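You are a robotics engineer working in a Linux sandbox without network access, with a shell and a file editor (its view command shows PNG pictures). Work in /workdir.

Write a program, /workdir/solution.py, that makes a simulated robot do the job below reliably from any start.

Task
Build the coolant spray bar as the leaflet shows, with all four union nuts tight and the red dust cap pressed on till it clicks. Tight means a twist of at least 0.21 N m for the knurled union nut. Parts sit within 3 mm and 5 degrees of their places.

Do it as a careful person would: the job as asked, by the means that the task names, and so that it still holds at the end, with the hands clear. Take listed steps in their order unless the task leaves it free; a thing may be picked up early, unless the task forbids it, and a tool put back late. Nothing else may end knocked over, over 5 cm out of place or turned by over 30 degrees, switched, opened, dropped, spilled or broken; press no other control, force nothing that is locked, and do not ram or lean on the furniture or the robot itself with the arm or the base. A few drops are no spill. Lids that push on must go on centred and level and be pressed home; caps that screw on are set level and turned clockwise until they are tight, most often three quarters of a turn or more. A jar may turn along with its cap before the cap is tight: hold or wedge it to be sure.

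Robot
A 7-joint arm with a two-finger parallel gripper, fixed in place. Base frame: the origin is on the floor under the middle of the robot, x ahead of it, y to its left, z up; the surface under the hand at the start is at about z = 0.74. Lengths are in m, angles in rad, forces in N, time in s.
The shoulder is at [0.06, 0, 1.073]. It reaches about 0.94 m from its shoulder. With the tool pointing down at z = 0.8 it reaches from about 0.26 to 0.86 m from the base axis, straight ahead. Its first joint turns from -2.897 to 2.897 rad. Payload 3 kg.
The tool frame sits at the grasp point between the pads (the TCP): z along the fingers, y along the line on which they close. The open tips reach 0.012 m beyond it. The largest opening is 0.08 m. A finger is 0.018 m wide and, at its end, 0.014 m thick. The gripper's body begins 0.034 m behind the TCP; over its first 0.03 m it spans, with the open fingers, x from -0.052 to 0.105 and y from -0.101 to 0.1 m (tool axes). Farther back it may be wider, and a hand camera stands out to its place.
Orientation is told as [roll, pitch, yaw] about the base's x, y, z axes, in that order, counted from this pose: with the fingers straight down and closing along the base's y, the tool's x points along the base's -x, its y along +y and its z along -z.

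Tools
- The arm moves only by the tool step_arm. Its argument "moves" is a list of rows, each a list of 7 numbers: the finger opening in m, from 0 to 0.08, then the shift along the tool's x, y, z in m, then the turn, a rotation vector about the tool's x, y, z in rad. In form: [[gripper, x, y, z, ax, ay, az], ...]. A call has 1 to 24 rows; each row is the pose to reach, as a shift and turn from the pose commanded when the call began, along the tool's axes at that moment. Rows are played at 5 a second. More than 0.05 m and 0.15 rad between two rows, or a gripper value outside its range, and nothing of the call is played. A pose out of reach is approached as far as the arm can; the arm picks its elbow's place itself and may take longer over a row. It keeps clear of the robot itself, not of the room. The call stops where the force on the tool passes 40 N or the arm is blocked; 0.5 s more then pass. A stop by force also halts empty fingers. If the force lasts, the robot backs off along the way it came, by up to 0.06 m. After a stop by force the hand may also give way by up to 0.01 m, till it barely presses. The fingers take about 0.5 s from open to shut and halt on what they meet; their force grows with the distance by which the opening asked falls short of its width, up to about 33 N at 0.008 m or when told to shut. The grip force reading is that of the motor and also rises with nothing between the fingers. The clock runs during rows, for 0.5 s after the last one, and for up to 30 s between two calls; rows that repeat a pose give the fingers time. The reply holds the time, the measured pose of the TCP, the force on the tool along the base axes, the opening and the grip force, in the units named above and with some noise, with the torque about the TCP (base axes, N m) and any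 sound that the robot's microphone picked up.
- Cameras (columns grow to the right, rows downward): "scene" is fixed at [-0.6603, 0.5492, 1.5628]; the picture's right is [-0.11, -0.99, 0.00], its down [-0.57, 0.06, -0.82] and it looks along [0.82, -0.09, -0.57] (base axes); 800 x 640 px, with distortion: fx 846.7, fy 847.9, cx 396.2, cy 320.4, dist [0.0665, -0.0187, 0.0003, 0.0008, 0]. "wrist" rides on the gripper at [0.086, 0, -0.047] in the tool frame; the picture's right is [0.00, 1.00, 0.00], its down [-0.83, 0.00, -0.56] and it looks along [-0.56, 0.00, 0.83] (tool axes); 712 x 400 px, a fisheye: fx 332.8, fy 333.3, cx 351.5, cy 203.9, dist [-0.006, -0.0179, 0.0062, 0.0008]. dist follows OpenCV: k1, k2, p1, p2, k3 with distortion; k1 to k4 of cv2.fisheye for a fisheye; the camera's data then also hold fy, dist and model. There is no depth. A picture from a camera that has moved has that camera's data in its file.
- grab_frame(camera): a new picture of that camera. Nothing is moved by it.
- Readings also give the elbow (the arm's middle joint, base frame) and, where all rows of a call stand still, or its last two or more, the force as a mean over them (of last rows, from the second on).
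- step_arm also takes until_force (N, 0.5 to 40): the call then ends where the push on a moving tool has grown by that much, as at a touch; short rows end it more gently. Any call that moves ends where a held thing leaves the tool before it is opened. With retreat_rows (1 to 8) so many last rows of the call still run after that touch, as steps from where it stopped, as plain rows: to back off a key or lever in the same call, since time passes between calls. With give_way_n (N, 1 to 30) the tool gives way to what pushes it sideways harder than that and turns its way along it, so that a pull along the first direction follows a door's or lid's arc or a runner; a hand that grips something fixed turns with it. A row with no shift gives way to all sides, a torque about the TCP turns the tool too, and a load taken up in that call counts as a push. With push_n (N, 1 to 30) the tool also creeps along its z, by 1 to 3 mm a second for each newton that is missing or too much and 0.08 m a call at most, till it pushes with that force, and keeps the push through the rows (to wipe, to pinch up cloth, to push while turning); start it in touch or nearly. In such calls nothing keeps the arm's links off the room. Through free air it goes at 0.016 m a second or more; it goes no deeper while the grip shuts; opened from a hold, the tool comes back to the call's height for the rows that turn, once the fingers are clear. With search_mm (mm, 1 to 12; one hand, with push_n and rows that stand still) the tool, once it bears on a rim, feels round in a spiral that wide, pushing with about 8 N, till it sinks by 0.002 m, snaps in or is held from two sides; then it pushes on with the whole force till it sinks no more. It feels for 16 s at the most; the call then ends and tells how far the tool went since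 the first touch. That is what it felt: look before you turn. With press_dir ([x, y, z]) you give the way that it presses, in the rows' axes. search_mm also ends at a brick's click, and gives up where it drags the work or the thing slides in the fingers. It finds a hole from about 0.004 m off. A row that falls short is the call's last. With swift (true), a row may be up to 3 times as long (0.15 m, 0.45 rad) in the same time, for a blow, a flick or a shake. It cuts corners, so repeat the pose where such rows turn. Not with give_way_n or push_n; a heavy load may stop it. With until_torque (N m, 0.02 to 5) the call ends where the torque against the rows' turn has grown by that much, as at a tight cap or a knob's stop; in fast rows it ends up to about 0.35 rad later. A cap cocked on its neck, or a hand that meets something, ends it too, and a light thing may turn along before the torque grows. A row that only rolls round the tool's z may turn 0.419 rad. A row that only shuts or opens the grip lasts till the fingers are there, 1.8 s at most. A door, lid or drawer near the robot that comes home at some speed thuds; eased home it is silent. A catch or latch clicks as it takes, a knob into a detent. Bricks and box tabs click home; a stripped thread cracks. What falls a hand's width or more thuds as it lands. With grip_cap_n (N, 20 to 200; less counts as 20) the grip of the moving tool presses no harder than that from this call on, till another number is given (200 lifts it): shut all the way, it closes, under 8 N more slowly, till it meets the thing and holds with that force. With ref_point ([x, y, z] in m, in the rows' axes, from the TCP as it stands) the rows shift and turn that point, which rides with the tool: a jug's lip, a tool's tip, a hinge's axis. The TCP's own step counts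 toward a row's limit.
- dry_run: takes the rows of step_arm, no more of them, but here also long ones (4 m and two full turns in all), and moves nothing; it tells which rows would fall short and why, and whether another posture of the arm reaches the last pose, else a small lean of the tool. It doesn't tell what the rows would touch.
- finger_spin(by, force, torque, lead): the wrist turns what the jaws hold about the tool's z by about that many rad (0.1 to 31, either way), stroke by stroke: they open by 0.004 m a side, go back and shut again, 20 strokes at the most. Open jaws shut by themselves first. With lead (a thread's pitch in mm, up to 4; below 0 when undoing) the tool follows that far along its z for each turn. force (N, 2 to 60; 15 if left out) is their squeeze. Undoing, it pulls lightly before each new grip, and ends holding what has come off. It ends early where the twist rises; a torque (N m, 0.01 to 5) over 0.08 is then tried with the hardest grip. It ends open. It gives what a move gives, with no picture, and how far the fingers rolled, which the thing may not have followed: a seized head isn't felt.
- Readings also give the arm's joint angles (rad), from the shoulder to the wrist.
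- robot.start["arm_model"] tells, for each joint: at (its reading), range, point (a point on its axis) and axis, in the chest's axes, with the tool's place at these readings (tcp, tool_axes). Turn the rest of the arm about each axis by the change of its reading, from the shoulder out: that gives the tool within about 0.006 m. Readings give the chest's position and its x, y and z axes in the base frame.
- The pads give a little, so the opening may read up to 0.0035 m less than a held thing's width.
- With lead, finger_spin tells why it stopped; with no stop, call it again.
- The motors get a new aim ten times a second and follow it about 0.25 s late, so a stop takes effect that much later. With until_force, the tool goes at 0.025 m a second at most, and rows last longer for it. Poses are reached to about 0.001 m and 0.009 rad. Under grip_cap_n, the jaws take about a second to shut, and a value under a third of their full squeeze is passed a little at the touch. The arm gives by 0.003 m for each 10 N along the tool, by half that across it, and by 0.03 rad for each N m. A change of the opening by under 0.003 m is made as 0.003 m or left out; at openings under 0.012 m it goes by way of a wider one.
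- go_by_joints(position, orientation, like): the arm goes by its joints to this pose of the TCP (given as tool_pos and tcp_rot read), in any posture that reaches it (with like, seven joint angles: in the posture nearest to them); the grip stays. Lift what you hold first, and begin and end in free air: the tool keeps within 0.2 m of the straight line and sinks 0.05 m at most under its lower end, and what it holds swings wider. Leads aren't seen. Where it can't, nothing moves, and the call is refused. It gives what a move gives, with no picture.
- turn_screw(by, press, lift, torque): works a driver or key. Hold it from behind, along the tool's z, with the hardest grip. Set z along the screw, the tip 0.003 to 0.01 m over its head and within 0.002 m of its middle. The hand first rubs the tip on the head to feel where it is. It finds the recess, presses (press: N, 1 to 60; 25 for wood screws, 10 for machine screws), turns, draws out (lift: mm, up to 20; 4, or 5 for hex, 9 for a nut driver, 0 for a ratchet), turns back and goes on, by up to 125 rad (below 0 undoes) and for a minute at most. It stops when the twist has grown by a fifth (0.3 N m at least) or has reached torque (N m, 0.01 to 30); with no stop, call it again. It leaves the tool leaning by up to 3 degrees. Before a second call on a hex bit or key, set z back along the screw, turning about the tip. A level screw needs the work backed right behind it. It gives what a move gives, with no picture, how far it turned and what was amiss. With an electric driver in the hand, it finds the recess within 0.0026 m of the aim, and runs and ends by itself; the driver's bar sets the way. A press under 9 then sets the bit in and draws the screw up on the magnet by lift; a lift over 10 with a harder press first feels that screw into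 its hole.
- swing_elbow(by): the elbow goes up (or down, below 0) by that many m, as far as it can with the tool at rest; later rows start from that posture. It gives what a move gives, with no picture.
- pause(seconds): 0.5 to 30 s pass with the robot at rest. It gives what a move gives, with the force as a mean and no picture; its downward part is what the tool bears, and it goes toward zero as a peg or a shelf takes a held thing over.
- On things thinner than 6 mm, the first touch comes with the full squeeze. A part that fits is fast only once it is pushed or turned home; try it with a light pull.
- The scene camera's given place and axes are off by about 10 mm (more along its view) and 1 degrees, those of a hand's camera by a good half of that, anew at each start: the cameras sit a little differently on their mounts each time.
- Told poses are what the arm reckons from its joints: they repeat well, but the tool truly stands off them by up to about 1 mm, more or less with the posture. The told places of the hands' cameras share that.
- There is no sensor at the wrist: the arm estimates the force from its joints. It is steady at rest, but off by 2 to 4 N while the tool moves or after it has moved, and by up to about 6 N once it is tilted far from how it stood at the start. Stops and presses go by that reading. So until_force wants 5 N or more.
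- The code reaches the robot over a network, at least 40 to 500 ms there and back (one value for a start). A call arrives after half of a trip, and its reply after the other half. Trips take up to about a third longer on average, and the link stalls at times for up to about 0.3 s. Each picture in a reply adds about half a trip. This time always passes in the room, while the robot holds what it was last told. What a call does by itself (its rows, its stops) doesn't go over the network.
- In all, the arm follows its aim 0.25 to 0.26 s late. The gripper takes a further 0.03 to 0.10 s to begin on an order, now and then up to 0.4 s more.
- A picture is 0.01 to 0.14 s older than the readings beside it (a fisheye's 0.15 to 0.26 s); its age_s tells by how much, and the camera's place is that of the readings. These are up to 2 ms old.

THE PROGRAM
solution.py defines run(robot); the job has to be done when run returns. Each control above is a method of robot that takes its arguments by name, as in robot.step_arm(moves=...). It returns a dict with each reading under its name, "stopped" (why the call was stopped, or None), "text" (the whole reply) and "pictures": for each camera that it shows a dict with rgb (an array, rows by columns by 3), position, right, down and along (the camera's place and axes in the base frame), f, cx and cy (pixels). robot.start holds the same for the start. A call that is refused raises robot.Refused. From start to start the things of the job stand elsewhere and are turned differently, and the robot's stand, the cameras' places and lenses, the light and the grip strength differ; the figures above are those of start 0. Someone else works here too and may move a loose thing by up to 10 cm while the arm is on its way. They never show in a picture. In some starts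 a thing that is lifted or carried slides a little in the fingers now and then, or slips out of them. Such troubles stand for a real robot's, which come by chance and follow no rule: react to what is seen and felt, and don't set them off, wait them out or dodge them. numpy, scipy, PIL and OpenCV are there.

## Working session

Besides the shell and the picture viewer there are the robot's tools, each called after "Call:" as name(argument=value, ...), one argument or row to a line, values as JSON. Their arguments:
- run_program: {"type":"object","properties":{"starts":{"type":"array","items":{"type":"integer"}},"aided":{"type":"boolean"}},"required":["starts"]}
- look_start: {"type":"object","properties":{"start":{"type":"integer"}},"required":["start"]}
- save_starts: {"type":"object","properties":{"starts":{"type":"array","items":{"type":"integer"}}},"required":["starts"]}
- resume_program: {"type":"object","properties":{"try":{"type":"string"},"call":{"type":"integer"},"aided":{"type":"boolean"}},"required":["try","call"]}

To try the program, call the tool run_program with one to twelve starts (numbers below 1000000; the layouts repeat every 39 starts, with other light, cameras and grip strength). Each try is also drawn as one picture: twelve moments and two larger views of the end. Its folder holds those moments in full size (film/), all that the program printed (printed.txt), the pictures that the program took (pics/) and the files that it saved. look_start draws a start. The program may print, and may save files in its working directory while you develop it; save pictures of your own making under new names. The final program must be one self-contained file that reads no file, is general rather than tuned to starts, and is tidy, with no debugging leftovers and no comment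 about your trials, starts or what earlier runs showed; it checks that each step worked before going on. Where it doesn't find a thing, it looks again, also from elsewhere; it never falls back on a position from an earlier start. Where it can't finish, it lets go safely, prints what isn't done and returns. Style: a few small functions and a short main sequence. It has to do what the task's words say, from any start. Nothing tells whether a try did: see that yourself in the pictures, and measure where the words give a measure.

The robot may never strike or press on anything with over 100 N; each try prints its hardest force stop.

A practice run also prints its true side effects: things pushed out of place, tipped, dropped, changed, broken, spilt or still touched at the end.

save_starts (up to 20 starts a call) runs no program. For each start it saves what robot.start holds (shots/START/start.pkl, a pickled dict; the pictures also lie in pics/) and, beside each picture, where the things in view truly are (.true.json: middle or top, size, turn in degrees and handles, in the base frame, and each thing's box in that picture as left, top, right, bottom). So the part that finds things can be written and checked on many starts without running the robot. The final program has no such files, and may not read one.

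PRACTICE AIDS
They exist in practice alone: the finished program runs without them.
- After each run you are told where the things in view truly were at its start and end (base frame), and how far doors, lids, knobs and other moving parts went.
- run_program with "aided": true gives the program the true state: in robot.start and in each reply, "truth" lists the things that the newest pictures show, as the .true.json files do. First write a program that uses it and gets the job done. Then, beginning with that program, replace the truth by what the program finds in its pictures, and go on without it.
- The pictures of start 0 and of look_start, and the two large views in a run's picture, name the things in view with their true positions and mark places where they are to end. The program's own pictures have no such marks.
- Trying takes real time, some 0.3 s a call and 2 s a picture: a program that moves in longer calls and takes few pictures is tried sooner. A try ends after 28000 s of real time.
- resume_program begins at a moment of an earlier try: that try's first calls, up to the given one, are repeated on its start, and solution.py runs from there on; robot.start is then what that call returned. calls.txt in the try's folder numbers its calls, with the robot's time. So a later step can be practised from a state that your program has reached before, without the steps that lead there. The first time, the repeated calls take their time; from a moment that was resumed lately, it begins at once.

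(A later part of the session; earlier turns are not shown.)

```bash
cd /workdir && cat src/g_plan.py src/h_survey.py
```

```text
# ---------------------------------------------------------------- keeping clear

def box_skin(low, high, spacing):
    counts = np.ceil(np.subtract(high, low) / spacing).astype(int) + 1
    points = grid(*map(np.linspace, low, high, counts))
    return points[((points == low) | (points == high)).any(1)] * MM


LOOSE_TOP = BENCH + 0.068
FINGER_SKIN = np.vstack([box_skin(*FINGER[0], 5), box_skin(*FINGER[1], 10)])
HAND_SKIN = np.vstack([box_skin(*box, spacing) for box, spacing in zip(HAND, (11, 12, 25))])


def distance_to(points, pose, size):
    """Signed distances to a box (three sizes) or a cylinder (two sizes) that stands at the pose."""
    x, y, z = np.moveaxis(to_local([np.float32(a) for a in pose], points), -1, 0)
    sides = [np.hypot(x, y)] if len(size) == 2 else [x, y]
    beyond = [abs(a) - float(extent) / 2 for a, extent in zip([*sides, z - float(size[-1]) / 2], size)]
    return np.sqrt(sum(np.maximum(a, 0) ** 2 for a in beyond)) + np.minimum(np.max(beyond, 0), 0)


def box_pieces(pose, size, count=4):
    """A box as clouds of corner points, cut small because the lens bends long edges."""
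    corners = grid([0, 1], [0, 1], [0, count])
    return [to_world(pose, ((corners + cell) / count - [0.5, 0.5, 0]) * size)
            for cell in grid(range(count), range(count), [0])]


class Bench:
    """What is known to stand on the bench."""

    def __init__(self):
        self.top, self.clutter = None, np.ones(MAP_SHAPE, np.float32)
        self.bar, self.leaflet, self.boards = None, None, []
        self.loose, self.stacks = [], [[] for _ in PORTS]
        self.home, self.done = None, set()

    def move_bar(self, pose):
        for part in (part for stack in self.stacks for part in stack):
            part.pose = compose(pose, relative(self.bar, part.pose))
        self.bar = pose

    def on_board(self, places, margin=0.0):
        inside = [abs((places - board[0][:2]) @ board[1][:2, :2]) < BOARD_SIZE[:2] / 2 - margin for board in self.boards]
        return np.all(inside, -1).any(0)

    def floors(self, spot):
        """The heights on which a part near the spot may rest."""
        return [BENCH] * bool(~self.on_board(spot, 0.005)) + [BENCH + BOARD_SIZE[2]] * bool(self.on_board(spot, -0.005))

    def screens(self):
        """The bar and the leaflet, as clouds of points."""
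        along, up = np.meshgrid(np.linspace(-0.51, 0.51, 9), np.linspace(-0.01, 1.01, 6))
        sheet = to_world(self.leaflet, np.dstack([along, up, up]) * LEAFLET_SIZE)
        shade = to_world(self.leaflet, np.dstack([along, 1.2 * up, 0 * up]) * LEAFLET_SIZE)
        clouds = [side[i:i + 2, k:k + 2].reshape(-1, 3) for side in (sheet, shade) for i, k in np.ndindex(5, 8)]
        clouds += box_pieces(self.bar, PLATE_SIZE) + box_pieces(self.bar, BLOCK_SIZE)
        for port, stack in zip(PORTS, self.stacks):
            clouds += [part.cloud for part in stack + [Part("port", compose(self.bar, (port, np.eye(3))))]]
        return clouds

    def solids(self, skip=()):
        lean = about(0, -np.arctan2(*LEAFLET_SIZE[1:]))
        slab = compose(self.leaflet, (lean @ [0, 0.05, -0.05], lean))
        solids = [(slab, [LEAFLET_SIZE[0] + 0.01, 0.11, np.hypot(*LEAFLET_SIZE[1:]) + 0.06])]
        solids += [(board, BOARD_SIZE) for board in self.boards]
        if "bar" not in skip:
            solids += [(self.bar, PLATE_SIZE), (self.bar, BLOCK_SIZE)]
            solids += [(compose(self.bar, (port * [1, 1, 0], np.eye(3))), [0.022, port[2]]) for port in PORTS]
        parts = self.loose + [part for stack in self.stacks for part in stack]
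        return solids + [(part.pose, part.size) for part in parts if part not in skip]

    def gaps(self, points, skip=(), within=0.03):
        """The distance from each point to the nearest thing, up to a limit."""
        points = np.float32(points)
        heights = points[..., 2] - BENCH
        gaps = np.minimum(np.minimum(heights, within), np.maximum(map_at(self.clutter, points[..., :2]), heights - 0.04))
        for pose, size in self.solids(skip):
            middle = np.float32(to_world(pose, UP * size[-1] / 2))
            near = np.square(points - middle).sum(-1) < (np.linalg.norm(size) / 2 + within) ** 2
            gaps[near] = np.minimum(gaps[near], distance_to(points[near], pose, size))
        return gaps


def hand_points(stances, opening, load):
    fingers = [(FINGER_SKIN + [0, opening / 2, 0]) * [1, side, 1] for side in (-1, 1)]
    return stances[:, None, :3] + np.vstack([HAND_SKIN, *fingers, *load]) @ attitude(stances[:, 3:]).swapaxes(1, 2)


def room_for(arm, bench, stances, opening, skip=(), load=()):
    """For each stance, how far the hand and its load stay from things, and the joints from their limits."""
    joints, joint_room = arm.kinematics.solve(stances)
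    gap, fine = np.full(len(stances), -1.0), joint_room > 0.15
    if fine.any():
        hand = bench.gaps(hand_points(stances[fine], opening, load), skip)
        hand[:, :len(HAND_SKIN)] -= 0.002
        links = arm.kinematics.forward(joints[fine])[2]
        forearm = bench.gaps(np.linspace(links[:, 3], links[:, 5], 6, axis=1), within=0.12) - 0.085
        gap[fine] = np.minimum(hand.min(1), forearm.min(1))
    return gap, joint_room


def headroom(stances, opening, load=()):
    """How far the hand and its load are above all that may lie loose."""
    return hand_points(stances, opening, load)[..., 2].min(1) - LOOSE_TOP


def rows_through(corners):
    rows = [corners[0]]
    for a, b in zip(corners, corners[1:]):
        count = max(np.linalg.norm((b - a)[:3]) / 0.035, np.linalg.norm((b - a)[3:]) / 0.12)
        rows += list(np.linspace(a, b, int(np.ceil(count)) + 1)[1:]) + [b] * bool(count > 0.5)
    return np.array(rows)


def travel(arm, bench, goal):
    """Goes up, across on the lowest clear route, and down to the goal stance."""
    turning, opening = np.linspace(arm.stance, goal, 12), max(arm.opening, arm.width)
    load = [arm.held.cloud[::3]] if arm.held else []
    lowest = max((turning[:, 2] - headroom(turning, opening, load)).max(), min(arm.stance[2], goal[2]))
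    detours = grid([0, 0.015, 0.03, 0.05, 0.08, 0.12, 0.2], [0, 0.05, 0.1, 0.18])
    for rise, inward in sorted(detours, key=lambda detour: 2 * detour[0] + detour[1]):
        corners = np.array([arm.stance, arm.stance, goal, goal])
        corners[:, 2] = np.maximum(corners[:, 2], lowest + rise)
        corners[1:3, :3] = polar(bearing_of(corners), np.maximum(reach_of(corners) - inward, 0.35), corners[:, 2])[1:3]
        if room_for(arm, bench, rows_through(corners), opening, load=load)[0].min() > 0.01:
            arm.follow(rows_through([arm.stance, *corners, goal]))
            return
    raise Trouble("there is no clear way")


def vantage(arm, bench, point, distance, seen_from, pitches):
    """A stance that aims the camera at the point, from a side that the earlier views do not cover."""
    angles = grid([0], pitches, np.linspace(-np.pi, np.pi, 18, endpoint=False))
    rotations = attitude(angles)
    sights = rotations @ CAMERA[1][:, 2]
    near = [part for part in bench.loose if part.holds(point[:2])]
    open_sight = bench.gaps(point - sights[:, None] * np.linspace(0.008, 0.06, 9)[:, None], near).min(1)
    for distance in distance * np.array([1, 1.15, 1.3, 1.7, 2.2]):
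        stances = stance_of(point - distance * sights - rotations @ CAMERA[0], rotations)
        gap, joint_room = room_for(arm, bench, stances, arm.opening)
        likeness = np.max([sights @ unit(point - view.pose[0]) for view in seen_from] or [0 * gap], 0)
        effort = abs(stances[:, 3:] - arm.stance[3:]).sum(1) + 3 * abs(angles[:, 1])
        cost = 4 * np.maximum(likeness, 0.5) + 0.1 * effort - 250 * np.minimum(open_sight, 0.01)
        fine = (gap > 0.013) & (joint_room > 0.3) & (headroom(stances, arm.opening) > 0)
        if fine.any():
            return stances[fine][cost[fine].argmin()]
    raise Trouble("there is no place to look from")


def look_at(arm, bench, point, distance, seen_from=(), pitches=(-0.3, 0, 0.3)):
    travel(arm, bench, vantage(arm, bench, point, distance, seen_from, pitches))
    arm.lift_elbow()
    return arm.look()

# ---------------------------------------------------------------- looking round

PATCH = 0.045


def pan(arm, bearings, reach=0.46, height=1.1):
    """Pictures from high above the near side of the bench."""
    views = []
    for bearing in sorted(bearings, reverse=bool(bearing_of(arm.stance) > np.mean(bearings))):
        lifted = raised(arm.stance, max(min(height, 0.92) - arm.stance[2], 0))
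        inward = np.r_[polar(bearing_of(lifted), min(reach_of(lifted), 0.7), height), lifted[3:]]
        arm.follow(rows_through([arm.stance, lifted, inward, np.r_[polar(bearing, reach, height), 0, 0, bearing]]))
        arm.lift_elbow()
        views.append(arm.look())
    return views


def find_bar(arm, bench):
    """Pans wider and wider till the bar is in sight."""
    views, ahead = [], bearing_of(arm.stance)
    for sweep in ([-25, 0, 25], [-50, 50], [-75, 75]):
        views += pan(arm, ahead + np.radians(sweep))
        bar, mount, fit = calibrate(views, sum(map(both_ways, bar_guesses(views)), []), arm.mount)
        if fit > 0.33:
            bench.move_bar(bar)
            arm.mount = mount
            return
    raise Trouble("the bar is not in sight")


def study_bar(arm, bench, far_views):
    """Looks at the bar from all sides, which also tells how the camera sits on the hand."""
    views = []
    for distance, pitch in [(0.32, 0.15), (0.26, -0.15), (0.2, 0), (0.16, -0.45), (0.16, 0.45), (0.16, 0), (0.16, -0.45), (0.16, 0.45)]:
        views.append(look_at(arm, bench, bench.bar[0] + UP * 0.04, distance, views[-3:], [pitch]))
        bar, arm.mount, fit = calibrate(views + far_views[1:-1], [place_of(bench.bar)], arm.mount)
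        bench.move_bar(bar)
    bar, arm.mount, fit = calibrate(views + far_views, both_ways(place_of(bench.bar)), arm.mount)
    bench.move_bar(bar)
    if fit < 0.42:
        raise Trouble("the bar is not where it seemed to be")


def find_furniture(bench, views):
    (leaflet, leaflet_fit), boards = find_leaflet(views), find_boards(views)
    if min(leaflet_fit, boards[-1][1]) < 0.3:
        raise Trouble("the leaflet or a board is not in sight")
    bench.leaflet, bench.boards = flat_pose(*leaflet), [flat_pose(*place) for place, _ in boards]
    bench.top = find_bench_top(views)


def standing_out(view, bench):
    """The view narrowed to the free bench top, and its pixels that show neither bench nor board."""
    ground = view.on_plane(np.dstack(np.indices(view.light.shape)[::-1]), BENCH)[..., :2]
    view = view.without(bench.screens())
    view.clear &= map_at(bench.top, ground) > 0.006
    boards = view.covered([piece for board in bench.boards for piece in box_pieces(board, BOARD_SIZE)])
    usual = np.where(boards, view.light, np.median(view.light[boards]) if boards.any() else 0)
    bright = view.light > 1.2 * cv2.medianBlur(np.uint8(np.clip(usual, 20, 255)), 91) + 6
    coloured = view.colour["blue"] | view.colour["brass"] | view.colour["red"]
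    return view, coloured | ~view.colour["green"] & (~boards | bright)


def find_blobs(views, masks, bench):
    """A map of what stands out a little above the bench and the boards."""
    share = top_view(views, masks, bench.on_board(MAP_PLACES) * BOARD_SIZE[2] + 0.008)[0]
    rims = cv2.findContours(np.uint8((share > 0.55) & (bench.top > 0)), cv2.RETR_EXTERNAL, cv2.CHAIN_APPROX_NONE)[0]
    return cv2.drawContours(np.zeros(MAP_SHAPE, np.uint8), rims, -1, 1, -1)


def find_spots(views, masks, bench):
    """Places within reach where something small seems to lie, the plainest first."""
    bulk = cv2.GaussianBlur(np.float32(find_blobs(views, masks, bench) * (bench.clutter > 0.006)), (0, 0), 1.3)
    peaks = (bulk > 0.25) & (bulk == cv2.dilate(bulk, np.ones((5, 5)))) & (reach_of(MAP_PLACES) < 0.93)
    return list(MAP_PLACES[peaks][np.argsort(-bulk[peaks])])


def find_clutter(views, masks, bench):
    """A map of the distance to anything too large to be a part."""
    disc = cv2.getStructuringElement(cv2.MORPH_ELLIPSE, (11, 11))
    large = cv2.morphologyEx(find_blobs(views, masks, bench), cv2.MORPH_OPEN, disc)
    return CELL * np.minimum(cv2.distanceTransform(1 - large, cv2.DIST_L2, 5), 100)


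def name_spot(views, bench, spot):
    """The part that lies at the spot, if there is one."""
    floors = bench.floors(spot)
    patch = [np.r_[spot, 0] + grid([-0.012, 0.012], [-0.012, 0.012], [min(floors), max(floors) + 0.015])]
    shares = colour_shares(views, patch).max(0)
    groups = [KINDS[colour] for colour, share in zip(KINDS, shares) if share > 0.03]
    parts = [identify(views, kinds, spot, floors) for kinds in groups]
    if max([part.fit for part in parts] or [1]) < 0.45:
        leaning = [identify(views, kinds, spot, floors, True) for kinds in groups]
        parts += [part for part in leaning if part.fit > max(0.4, *(1.25 * other.fit for other in parts))]
    return max((part for part in parts if part.fit > GOOD_FIT), key=lambda part: part.evidence, default=None)


def recognise(views, bench, centre):
    """The parts that close views show round the centre."""
    views, masks = zip(*(standing_out(view, bench) for view in views))
    found, tried = [], []
    while len(tried) < 12:
        rest = [view.without([part.cloud for part in found]) for view in views]
        spots = [spot for spot in find_spots(rest, masks, bench) + [centre]
                 if np.linalg.norm(spot - centre) < PATCH + 0.015 and not near_any(spot, tried, 0.007)]
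        if not spots:
            break
        tried.append(spots[0])
        if not any(part.holds(spots[0]) for part in found):
            part = name_spot(rest, bench, spots[0])
            found += [part] if part and not any(other.holds(part.middle[:2]) for other in found) else []
    return found


def near_any(spot, others, distance):
    return any(np.linalg.norm(spot - other) < distance for other in others)


def inspect(arm, bench, centre):
    """Looks closely at a patch of the bench from two sides and notes the parts in it anew."""
    views = []
    for _ in range(2):
        views.append(look_at(arm, bench, np.r_[centre, max(bench.floors(centre)) + 0.01], 0.15, views))
    found = [part for part in recognise(views, bench, centre) if np.linalg.norm(part.middle[:2] - centre) < PATCH + 0.01]
    bench.loose = found + [part for part in bench.loose if np.linalg.norm(part.middle[:2] - centre) > PATCH
                           and not any(other.holds(part.middle[:2]) for other in found)]


def search_bench(arm, bench, aside=0.0):
    """Looks over the whole bench and then closely at all that is not accounted for."""
    bearings = bearing_of(bench.bar[0]) + np.radians([-40, -20, 0, 20, 40]) + aside
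    views = pan(arm, bearings, 0.42, 1.05) + pan(arm, bearings, 0.66, 1.05)
    views, masks = zip(*(standing_out(view, bench) for view in views))
    bench.clutter = find_clutter(views, masks, bench)
    spots, seen = find_spots(views, masks, bench), []
    bench.loose = [part for part in bench.loose if near_any(part.middle[:2], spots, 0.02)]
    spots = find_spots([view.without([part.cloud for part in bench.loose]) for view in views], masks, bench)
    for spot in sorted(spots, key=lambda spot: abs(bearing_of(spot) - bearing_of(arm.stance))):
        if not near_any(spot, seen, PATCH - 0.01) and not any(part.holds(spot) for part in bench.loose):
            inspect(arm, bench, spot)
            seen.append(spot)


def take_stock(arm, bench, kinds):
    """Searches till there is a loose part for each of the kinds, three times at most."""
    for aside in (0, 0.15, -0.15):
        if Counter(kinds) - Counter(part.kind for part in bench.loose):
            search_bench(arm, bench, aside)


def survey(arm, bench):
    find_bar(arm, bench)
    views = pan(arm, bearing_of(bench.bar[0]) + np.radians([-40, -20, 0, 20, 40]))
    find_furniture(bench, views)
    study_bar(arm, bench, views)
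    find_furniture(bench, views)
```

```bash
cd /workdir && cat src/i_grasp.py src/k_main.py
```

```text
# ---------------------------------------------------------------- choosing grasps

# The stretch of each part that the pads may hold, and the opening that this reads.
WAIST = {"valve": (0.013, 0.022), "strainer": (0.013, 0.022), "tail": (0.014, 0.034), "jet": (0.0065, 0.0205),
         "nut": (0.004, 0.018), "cap": (0.002, 0.018)}
WIDTH = {"valve": 0.017, "strainer": 0.017, "tail": 0.011, "jet": 0.011, "nut": 0.029, "cap": 0.016}
# Heights of a part's foot above the top of its port: where it meets what it goes into, and where it comes to rest.
ENTRY = {"valve": 0.0, "strainer": 0.0, "tail": 0.009, "jet": 0.009, "nut": 0.03, "cap": 0.048}
SEAT = {"valve": -0.013, "strainer": -0.013, "tail": 0.005, "jet": 0.005, "nut": -0.0025, "cap": 0.034}
THREAD = 0.0055
# How far above a part's foot the fingertips have to stay as it goes in.
FREE_END = {"valve": 0.014, "strainer": 0.014, "tail": 0.012, "jet": 0.0072, "nut": 0.009, "cap": 0.004}
PAD = grid([-9, 9], [0], [-6, 12]) * MM
SPARE = 0.001
PLAY = 0.008


@dataclass
class Move:
    """A part's way to a goal. The hold is the place of its foot in the tool frame, and the tool's pitch against it."""
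    part: Part
    goal: Part
    hold: np.ndarray
    pick: np.ndarray
    place: np.ndarray


def held_pose(hold):
    return hold[:3], FINGERS_DOWN @ about(1, -hold[3])


def hold_of(pose):
    return np.r_[pose[0], np.arctan2(pose[1][0, 2], -pose[1][2, 2])]


def stances_for(foot, yaws, tilt, hold):
    """The stances, one for each heading, in which the held part has its foot there and that tilt."""
    rotations = attitude(grid([0], [tilt + hold[3]], yaws))
    return stance_of(foot - rotations @ hold[:3], rotations)


def seated(bench, kind, port, lower=0.0):
    """The part as it is to sit at the port."""
    return Part(kind, (to_world(bench.bar, PORTS[port] + (SEAT[kind] - lower) * UP), np.eye(3)), STEM[kind])


def destination(bench, kind, port):
    """The seated part, with a floor under which the fingertips must not reach."""
    return Part(kind, seated(bench, kind, port).pose, FREE_END[kind] - SPARE)


def headings(part):
    """The headings of the hand that close the fingers level and across the part, by the tilt that it has for them."""
    tilt, azimuth = np.arccos(np.clip(part.axis[2], -1, 1)), np.arctan2(part.axis[1], part.axis[0])
    if np.sin(tilt) < 0.1:
        return {tilt: np.radians(np.arange(0, 360, 15))}
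    return {tilt: [azimuth], -tilt: [azimuth + np.pi]}


def pad_place(kind, lean, ends):
    """The hold that grips the longest stretch and keeps the pads off the floors, and that length."""
    rotation, places = about(1, lean) @ FINGERS_DOWN, grid(np.arange(-14, 14.1, 0.5), [0], np.arange(-12, 45, 0.5)) * MM
    low, high = WAIST[kind]
    x, _, z = ((np.outer([*np.linspace(low, high, 15), 0.005], UP) - places[:, None]) @ rotation).T
    depth = np.minimum(0.009 - abs(x), 0.009 - abs(z - 0.003))
    length = np.clip(depth[:-1] / 0.0025, 0, 1).mean(0) * (high - low)
    merit = length - 0.15 * np.hypot(x[7], z[7] - 0.003) - (kind in ("jet", "tail")) * (depth[-1] > -0.0024)
    for part, tilt in ends:
        lowest = ((places[:, None] + PAD @ rotation.T) @ about(1, tilt)[2]).min(1)
        merit[part.pose[0][2] + lowest < part.floor + SPARE - 1e-5] = -1
    best = merit.argmax()
    return np.r_[-places[best] @ rotation, lean], length[best] * (merit[best] > -0.5)


def strain(arm, bench, stances, kind, skip):
    """How awkward each stance is for the hand round a part of that kind; infinite where it cannot be taken."""
    gap, joint_room = room_for(arm, bench, stances, WIDTH[kind] + PLAY, skip)
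    cost = np.where(gap > 0.0003, 15 * np.maximum(0.4 - joint_room, 0) + 0.05 * abs(stances[:, 5] - arm.stance[5]), np.inf)
    if np.isfinite(cost).any():
        fine = np.isfinite(cost)
        gap = room_for(arm, bench, raised(stances[fine], 0.005), WIDTH[kind] + PLAY, skip)[0]
        cost[fine] += np.clip(0.005 - gap, 0, 0.01) / MM
    return cost


def plan_move(arm, bench, part, goal, limit, skip=()):
    """The easiest way, with a cost under the limit, to take the part to the goal in one grasp."""
    starts, ends, options, best = headings(part), headings(goal), [], None
    for first, last, pitch in grid(list(starts), list(ends), np.radians(np.arange(-40, 57, 4))):
        final = (pitch - first + last + np.pi) % (2 * np.pi) - np.pi
        if -1.0 < final < 1.35:
            options.append((pitch ** 2 + (2 if final < 0 else 1.2) * final ** 2, first, last, pitch - first))
    for cost, first, last, lean in sorted(options):
        if cost >= limit:
            break
        hold, length = pad_place(part.kind, lean, [(part, first), (goal, last)])
        cost, stances = cost + (0.5 * max(0.007 - length, 0) / MM if length > 0.002 else np.inf), []
        for end, yaws, tilt in ((part, starts[first], first), (goal, ends[last], last)):
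            if cost < limit:
                choice = stances_for(end.pose[0], yaws, tilt, hold)
                costs = strain(arm, bench, choice, part.kind, [part, *skip])
                cost, stances = cost + costs.min(), stances + [choice[costs.argmin()]]
        if cost < limit:
            best, limit = Move(part, goal, hold, *stances), cost
    return best


def free_spots(bench, near, count=5):
    """Places (floor, x, y) well within reach that have room for a part and the hand round it."""
    spots = MAP_PLACES[::4, ::4][bench.top[::4, ::4] > 0.05]
    spots = spots[(abs(reach_of(spots) - 0.56) < 0.12) & (bench.on_board(spots, 0.035) | ~bench.on_board(spots, -0.03))]
    floors = BENCH + bench.on_board(spots) * BOARD_SIZE[2]
    ring = 0.045 * about(2, np.radians(np.arange(0, 360, 20)))[..., 0]
    around = np.c_[spots, floors + 0.012][:, None] + np.vstack([ring, ring / 2])
    cost = np.linalg.norm(spots - near, axis=1) + 40 * (0.012 - bench.gaps(around, within=0.012)).max(1)
    for _ in range(count):
        best = cost.argmin()
        yield floors[best], *spots[best]
        cost += np.linalg.norm(spots - spots[best], axis=1) < 0.05


def plan_detour(arm, bench, part, port, limit):
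    """A move that lays the part down in a place from which it can reach the port."""
    if not plan_move(arm, bench, part, part, limit):
        return None
    tilts = np.radians([0] if part.axis[2] > 0.5 else [LYING[part.kind], 100])
    for floor, x, y in free_spots(bench, part.middle[:2]):
        for tilt, aside in grid(tilts, np.radians([75, -75, 40, -40, 105, -105, 0] if tilts[0] else [0])):
            azimuth = bearing_of(np.array([x, y])) + aside
            left, settled = (Part(part.kind, rest_pose(part.kind, floor, x, y, azimuth, t)) for t in (tilt, tilts[0]))
            move = plan_move(arm, bench, part, left, limit)
            if move and plan_move(arm, bench, settled, destination(bench, part.kind, port), 7, [part, *bench.stacks[port]]):
                return move


def moves_towards(arm, bench, kind, port):
    """Moves that bring a part of the kind nearer to the port, or None where there is none; the simplest first."""
    goal, skip = destination(bench, kind, port), bench.stacks[port] * (kind != "nut")
    parts = sorted((part for part in bench.loose if part.kind == kind), key=lambda part: (part.fit < 0.4, -part.axis[2]))
    for limit in (7.5, 14):
        yield from (plan_move(arm, bench, part, goal, limit, skip) for part in parts)
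        yield from (plan_detour(arm, bench, part, port, limit) for part in parts)
        for part in parts:
            near = [other for other in bench.loose if 0 < np.linalg.norm(other.middle - part.middle) < 0.07]
            if not plan_move(arm, bench, part, part, limit) and plan_move(arm, bench, part, part, limit, near):
                near.sort(key=lambda other: np.linalg.norm(other.middle - part.middle))
                yield from (plan_detour(arm, bench, other, port, limit) for other in near)

# ---------------------------------------------------------------- the job

def place(arm, bench, kind, port):
    """Seats a part of the kind at the port, after any moves that this needs first."""
    arm.clicked = False
    if kind == "nut" and not is_seated(arm, bench, bench.stacks[port][-1], port):
        raise Trouble(f"the {bench.stacks[port][-1].kind} does not stand upright")
    for _ in range(4):
        wanted = sum(step[:2] == (place, kind) for step in steps_left(bench))
        take_stock(arm, bench, [kind] * wanted)
        move = next(filter(None, moves_towards(arm, bench, kind, port)), None)
        if not move:
            bench.loose = [part for part in bench.loose if part.kind != kind]
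            break
        pick(arm, bench, move)
        if not move.goal.sunk:
            put_down(arm, bench, move.place, move.goal.floor)
            continue
        insert(arm, bench, move, port)
        bench.stacks[port].append(seated(bench, kind, port))
        if not is_seated(arm, bench, bench.stacks[port][-1], port):
            raise Trouble(f"the {kind} is not seated")
        return
    raise Trouble(f"there is no {kind} that can be taken")


def prepare(arm, bench, *_):
    """Finds everything, and draws the bar nearer if a port is out of reach."""
    survey(arm, bench)
    take_stock(arm, bench, [kind for action, kind, _ in steps_left(bench) if action is place])
    bench.home = bench.home or bench.bar
    for _ in range(2):
        if reach_of(to_world(bench.bar, PORTS)).max() > 0.792 and not any(bench.stacks):
            drag_bar(arm, bench, berth_for(bench, bench.home))
            survey(arm, bench)


STEPS = ([(prepare, "body", 0), (place, "valve", 0)] + [(place, "strainer", port) for port in (1, 2, 3)]
         + [(place, "tail", 0)] + [(place, "jet", port) for port in (1, 2, 3)]
         + [(action, "nut", port) for action in (place, tighten) for port in range(4)]
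         + [(place, "cap", 0), (press, "cap", 0)])


def steps_left(bench):
    return [step for step in STEPS if step not in bench.done]


def back_off(arm, bench):
    """Lifts the hand and lays down whatever is in the fingers."""
    if not arm.held and arm.opening < arm.width - 0.003:
        arm.grip(min(arm.width + PLAY, WIDE_OPEN))
    arm.shift(UP * max(0.88 - arm.stance[2], 0.01), 0.008)
    if arm.held and arm.width > 0.005:
        floor, x, y = next(free_spots(bench, arm.stance[:2]))
        stances = stances_for([x, y, floor + 0.02], np.radians(np.arange(0, 360, 15)), 0, np.zeros(4))
        put_down(arm, bench, stances[strain(arm, bench, stances, arm.held.kind, []).argmin()], floor)
    arm.held, arm.opening = None, WIDE_OPEN


def review(arm, bench, port):
    """Notes which of the port's parts are really in place, from the top down."""
    stack = bench.stacks[port]
    captive = 3 * ((place, "nut", port) in bench.done)
    while len(stack) > captive and not is_seated(arm, bench, stack[-1], port):
        bench.done.discard((place, stack.pop().kind, port))
    bench.done |= {(place, part.kind, port) for part in stack}


def work(arm, bench):
    """Does the steps in their order; a step that goes wrong is tried again, a few times."""
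    failures, upset = Counter(), None
    while steps_left(bench) and max(failures.values(), default=0) < 6:
        action, kind, port = step = steps_left(bench)[0]
        try:
            if upset is not None:
                back_off(arm, bench)
                if action is not prepare:
                    review(arm, bench, upset)
                upset = None
            else:
                action(arm, bench, kind, port)
                bench.done.add(step)
        except (Trouble, arm.robot.Refused) as trouble:
            print(f"port {port + 1}: {trouble}")
            failures[step] += 1
            upset = port
            if isinstance(trouble, BarMoved):
                bench.done.discard(STEPS[0])


def run(robot):
    arm, bench = Arm(robot), Bench()
    work(arm, bench)
    with suppress(Trouble, robot.Refused):
        back_off(arm, bench)
    arm.opening = WIDE_OPEN
    arm.shift(UP * 0.08)
    for action, kind, port in steps_left(bench):
        print(f"not done: {action.__name__} the {kind} (port {port + 1})")
```

```bash
cd /workdir && cat src/j_steps.py
```

```text
# ---------------------------------------------------------------- handling a part

def above(arm, stance, opening):
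    """The stance lifted till the hand and its load are over all that may lie loose."""
    return raised(stance, max(0.02, -headroom(stance[None], opening, [arm.held.cloud] if arm.held else [])[0]))


def refit(view, part):
    """The resting part, moved a little to where the view shows it."""
    tilt, azimuth = np.arccos(np.clip(part.axis[2], -1, 1)), np.arctan2(part.axis[1], part.axis[0])

    def pose_of(x):
        return rest_pose(part.kind, part.floor - part.sunk, *x, tilt)

    place = align([view], part.outline, pose_of, [*part.middle[:2], azimuth], [MM, MM, 0.05], (6, 4, 3, 2))
    return weigh([view], Part(part.kind, pose_of(place), part.sunk))


def find_in_hand(view, held):
    """The held part, in the tool frame, as the view shows it; it may have slid or turned between the pads."""
    def pose_of(hold):
        return compose(view.tool, held_pose(hold))

    def merit(start, slide, lean):
        hold = align([view], held.outline, pose_of, start, [slide, 0.3 * MM, slide, lean], (4, 3, 2, 2))
        part = weigh([view], Part(held.kind, pose_of(hold)))
        return part.evidence - 20 * abs(hold - expected)[3] - 40 * lean - 500 * np.linalg.norm((hold - expected)[:3]), part

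    expected, rough = hold_of(held.pose), []
    shifts = grid(np.arange(-9, 10), [0], np.arange(-9, 10)) * MM @ view.tool[1].T
    for lean in np.radians(np.arange(-60, 61, 10)):
        start = hold_of(compose((0.003 * UP, about(1, lean)), (held.pose[0] - 0.003 * UP, held.pose[1])))
        score, shift = best_shift([view], Part(held.kind, pose_of(start)), shifts)
        rough.append((score + 1000 * (lean == 0), start + np.r_[shift @ view.tool[1], 0]))
    starts = [start for _, start in sorted(rough, key=lambda entry: -entry[0])[:4]]
    fits = [merit(start, 0.3 * MM, 0.002) for start in (expected, starts[0])] + [merit(start, 2 * MM, 0.1) for start in starts]
    best = max(fits, key=lambda entry: entry[0])[1]
    if best.fit < 0.2:
        raise Trouble(f"the {held.kind} is not in the fingers as it should be")
    return Part(held.kind, relative(view.tool, best.pose), fit=best.fit)


def pick(arm, bench, move):
    """Checks that the part is still there, takes it and lifts it."""
    part, arm.opening = move.part, WIDE_OPEN
    travel(arm, bench, above(arm, move.pick, WIDE_OPEN))
    arm.lift_elbow()
    seen = refit(arm.look().without([other.cloud for other in bench.loose if other is not part]), part)
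    bench.loose.remove(part)
    if seen.fit < GOOD_FIT or np.linalg.norm(seen.middle - part.middle) > 0.004:
        inspect(arm, bench, part.middle[:2])
        raise Trouble(f"the {part.kind} is not where it was")
    stance = stance_of(*compose(seen.pose, relative(rest_like(part, seen), (move.pick[:3], attitude(move.pick[3:])))))
    stance[5] = move.pick[5] + (stance[5] - move.pick[5] + np.pi) % (2 * np.pi) - np.pi
    arm.grip(WIDTH[part.kind] + PLAY)
    top = raised(stance, arm.stance[2] - stance[2])
    arm.settle(top, 0.0006)
    arm.lower(stance[2] + 0.008, 9, 0.004)
    if arm.lower(stance[2], 7) < 0.002:
        arm.grip(0.0)
    if arm.opening or abs(arm.width - WIDTH[part.kind]) > 0.0025:
        arm.grip(WIDTH[part.kind] + PLAY)
        arm.shift(UP * (top[2] - arm.stance[2]))
        inspect(arm, bench, part.middle[:2])
        raise Trouble(f"the fingers missed the {part.kind}")
    arm.held = Part(part.kind, held_pose(hold_of(relative(arm.pose, seen.pose)) * [1, 0, 1, 1]))
    if arm.shift(0.02 * UP, 0.005):
        raise Trouble(f"the {part.kind} did not come up")


def rest_like(part, other):
    """The part's pose, spun about its axis to be most like the other's."""
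    spin = other.pose[1].T @ part.pose[1]
    return part.pose[0], part.pose[1] @ about(2, -np.arctan2(spin[1, 0] - spin[0, 1], spin[0, 0] + spin[1, 1]))


def put_down(arm, bench, stance, floor):
    """Lowers the held part to the floor under the stance and lets go of it."""
    top = above(arm, stance, arm.width)
    travel(arm, bench, top)
    with suppress(Trouble):
        arm.held = find_in_hand(arm.look(), arm.held)
    spot = to_world(arm.pose, arm.held.middle)[:2]
    height = arm.stance[2] - (headroom(arm.stance[None], arm.width, [arm.held.cloud])[0] + LOOSE_TOP - floor) + 0.0007
    arm.lower(height + 0.008, 9, 0.004)
    arm.lower(height, 6)
    let_go(arm, top[2] - height)
    inspect(arm, bench, spot)


def let_go(arm, lift):
    arm.grip(arm.width + PLAY)
    arm.held = None
    arm.shift(UP * lift, 0.008)
    arm.opening = WIDE_OPEN


def locate_port(view, bench, port):
    """How far this view puts the port from its noted place; the arm's reckoning is a little off in every posture."""
    view = view.without([part.cloud for stack in bench.stacks for part in stack])

    def pose_of(x):
        return bench.bar[0] + x[:3], about(2, x[3]) @ bench.bar[1]

    pose = pose_of(align([view], bar_outline, pose_of, np.zeros(4), [0.3 * MM] * 3 + [0.002], (6, 4, 3, 2)))
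    hits = edge_hits([view], bar_outline, pose)
    if hits.sum() < 0.2 * len(hits):
        raise BarMoved("the bar is not where it was")
    return to_world(pose, PORTS[port]) - to_world(bench.bar, PORTS[port])


def locate_seated(view, part, shift, spread):
    """How far the view puts the seated part from its noted place, or None if it does not show it there."""
    def pose_of(x):
        return part.pose[0] + x, part.pose[1]

    found = align([view], part.outline, pose_of, shift, np.multiply(spread, MM), (5, 3, 2, 2))
    fit = weigh([view], Part(part.kind, pose_of(found), part.sunk)).fit
    return found if fit > 0.33 and np.linalg.norm(found - shift) < 0.002 else None


def is_seated(arm, bench, part, port):
    """Whether the part sits at the port: by a look from where the hand is, or else from other sides."""
    views = []
    for _ in range(3):
        near = np.linalg.norm(arm.pose[0] - part.middle) < 0.08 and not views
        views.append(arm.look() if near else look_at(arm, bench, part.middle, 0.14, views))
        if locate_seated(views[-1], part, locate_port(views[-1], bench, port), (0.4, 0.4, 1)) is not None:
            return True
    return False


def take_aim(arm, bench, port):
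    """The stance that seats the held part, from a look at it and at the port."""
    view, kind = arm.look(), arm.held.kind
    held = find_in_hand(view, arm.held)
    view = view.without([to_world(arm.pose, held.cloud)])
    shift = locate_port(view, bench, port)
    if kind in ("nut", "cap"):
        found = locate_seated(view, bench.stacks[port][1], shift, (0.4, 0.4, 0.05))
        shift = shift if found is None else found
    stance = stances_for(seated(bench, kind, port).pose[0] + shift, [arm.stance[5]], 0, hold_of(held.pose))[0]
    stance[5] = arm.stance[5]
    if room_for(arm, bench, raised(stance, 0.002)[None], arm.width + PLAY, bench.stacks[port])[0][0] < 0:
        raise Trouble(f"the {kind} has slid too far in the fingers")
    return stance


def insert(arm, bench, move, port):
    """Brings the held part over the port and lowers it to its seat, feeling for the hole where it has to."""
    kind = move.goal.kind
    depth = ENTRY["cap" if (kind, port) == ("nut", 0) else kind] - SEAT[kind]
    travel(arm, bench, raised(move.place, depth + 0.014))
    arm.lift_elbow()
    for _ in range(3):
        seat = take_aim(arm, bench, port)
        hover, before = raised(seat, depth + 0.007), arm.stance
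        arm.settle(hover, 0.00035)
        if np.linalg.norm((hover - before) * [1, 1, 0, 0.03, 0.03, 0]) < 0.002:
            break
    height = seat[2] + (0.006 if kind == "cap" else 0.0005)
    left = arm.lower(height, 6)
    if left > 0.0018:
        arm.play(np.zeros((3, 3)), push_n=6, search_mm=3.5, press_dir=(-UP @ arm.pose[1]).tolist())
        left = arm.lower(height, 6)
    if left > 0.0018:
        raise Trouble(f"the {kind} does not go in")
    let_go(arm, 0.035)


def hover_upright(arm, bench, port, stance):
    """Goes over the stance at the port and corrects it by a look."""
    travel(arm, bench, raised(stance, 0.035))
    arm.lift_elbow()
    stance[:2] += locate_port(arm.look(), bench, port)[:2]
    arm.settle(raised(stance, 0.035), 0.0005)


def spin_range(arm, bench, port):
    """The stance at the nut from which the hand has most room to turn clockwise, and how far it may turn."""
    step, top = np.radians(5), to_world(bench.bar, PORTS[port])
    stances = stances_for(top + UP * 0.0165, np.arange(72) * step, 0, np.zeros(4))
    stances = stances[np.argsort(-stances[:, 5])]
    costs = strain(arm, bench, stances, "nut", bench.stacks[port])
    costs += np.cos(stances[:, 5] - place_of(bench.bar)[2] + np.pi / 2) ** 2
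    for count in (22, 16, 10):
        sums = np.lib.stride_tricks.sliding_window_view(costs, count + 1).sum(1)
        if np.isfinite(sums.min()):
            return stances[sums.argmin()], count * step
    raise Trouble("there is no room to turn the nut")


def stroke(arm, start, sweep, opening):
    """Turns clockwise with that opening, opens and goes back; gives the mean twist that the wrist read."""
    arm.grip(opening)
    twists, shares = [], np.linspace(0, 0.5, 8)[1:, None]
    for _ in range(2):
        if arm.play(-UP * shares * sweep * 0.0003, -UP * shares * sweep):
            raise Trouble("the hand was stopped while turning the nut")
        twists.append(arm.reply["wrist_torque"][2])
    arm.grip(WIDTH["nut"] + PLAY)
    arm.follow(rows_through([arm.stance, start])[1:])
    return np.mean(twists)


def tighten(arm, bench, kind, port):
    """Turns the nut down, stroke by stroke with the hardest grip, till the twist stays high."""
    arm.opening = WIDTH["nut"] + PLAY
    start, sweep = spin_range(arm, bench, port)
    hover_upright(arm, bench, port, start)
    idle = np.mean([stroke(arm, raised(start, 0.035), sweep, arm.opening) for _ in range(3)])
    arm.settle(raised(start, 0.035), 0.0005)
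    if arm.lower(start[2], 8, 0.003) > 0.002:
        raise Trouble("the fingers cannot get round the nut")
    twists = [0.0] * 4
    while np.mean(twists[-4:]) < NUT_TORQUE and len(twists) < 12 + 34 / sweep:
        twists.append(stroke(arm, start, sweep, 0.0) - idle)
    let_go(arm, 0.04)
    nut = seated(bench, kind, port, THREAD)
    if np.mean(twists[-4:]) < 0.7 * NUT_TORQUE or not is_seated(arm, bench, nut, port):
        raise Trouble("the nut does not get tight")
    bench.stacks[port][2] = nut


def press(arm, bench, kind, port):
    """Presses on the cap with the closed fingertips, harder and harder, and listens for the click."""
    arm.opening, cap = 0.0, bench.stacks[port][-1]
    stances = stances_for(cap.pose[0] + UP * (cap.shape.height + FINGERTIP), np.radians(np.arange(0, 360, 15)), 0, np.zeros(4))
    stance = stances[strain(arm, bench, stances, kind, bench.stacks[port]).argmin()]
    hover_upright(arm, bench, port, stance)
    arm.lower(stance[2] + 0.003, 6)
    for _ in range(20):
        if arm.shift(-0.0015 * UP, 0.0003) or arm.reply["contact_force"][2] > (12 if arm.clicked else 28):
            break
    arm.shift(UP * 0.06, 0.008)
    arm.grip(WIDE_OPEN)
    if not (arm.clicked and is_seated(arm, bench, cap, port)):
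        raise Trouble("the cap does not click")


def berth_for(bench, home):
    """The pose near home, with a free way to it, that brings the bar's ports well within reach; the least move."""
    rim, options = box_skin(-PLATE_SIZE * [500, 500, -1000], PLATE_SIZE * [500, 500, 1000], 8), []
    for length, aside, spin in grid([0.015, 0.025, 0.035, 0.044], np.radians([0, -20, 20, -40, 40]), np.radians([0, -12, 12, -24, 24])):
        pose = home[0] - about(2, bearing_of(home[0]) + aside)[:, 0] * length, about(2, spin) @ home[1]
        way = np.array([to_world((bench.bar[0] + share * (pose[0] - bench.bar[0]), about(2, share * spin) @ home[1]), rim)
                        for share in (0.33, 0.67, 1)])
        crowding = 0.008 - bench.gaps(way, ["bar"], 0.008).min()
        beyond = max(reach_of(to_world(pose, PORTS)).max() - 0.775, 0)
        options.append((10 * beyond + 30 * crowding + length + 0.1 * abs(spin), pose))
    return min(options, key=lambda option: option[0])[1]


def drag_bar(arm, bench, berth):
    """Takes the bar by its middle and slides it to the berth."""
    arm.opening = 0.06
    stances = stances_for(bench.bar[0] + UP * 0.032, place_of(bench.bar)[2] + np.array([0, np.pi]), 0, np.zeros(4))
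    gap, joint_room = room_for(arm, bench, stances, arm.opening)
    if gap.max() < 0.002:
        raise Trouble("there is no room to take hold of the bar")
    stance = stances[np.argmax(joint_room * (gap >= 0.002))]
    travel(arm, bench, raised(stance, 0.06))
    arm.settle(raised(stance, 0.06), 0.001)
    if arm.lower(stance[2], 9, 0.004) < 0.003:
        arm.grip(0.0)
        shares = np.linspace(0, 1, 17)[1:, None]
        twist = Rotation.from_matrix(berth[1] @ bench.bar[1].T).as_rotvec()
        arm.play(shares * (berth[0] - bench.bar[0]) * [1, 1, 0] + 0.003 * UP, shares * twist)
        arm.lower(stance[2] - 0.001, 6)
        bench.move_bar(berth)
    let_go(arm, 0.07)
```

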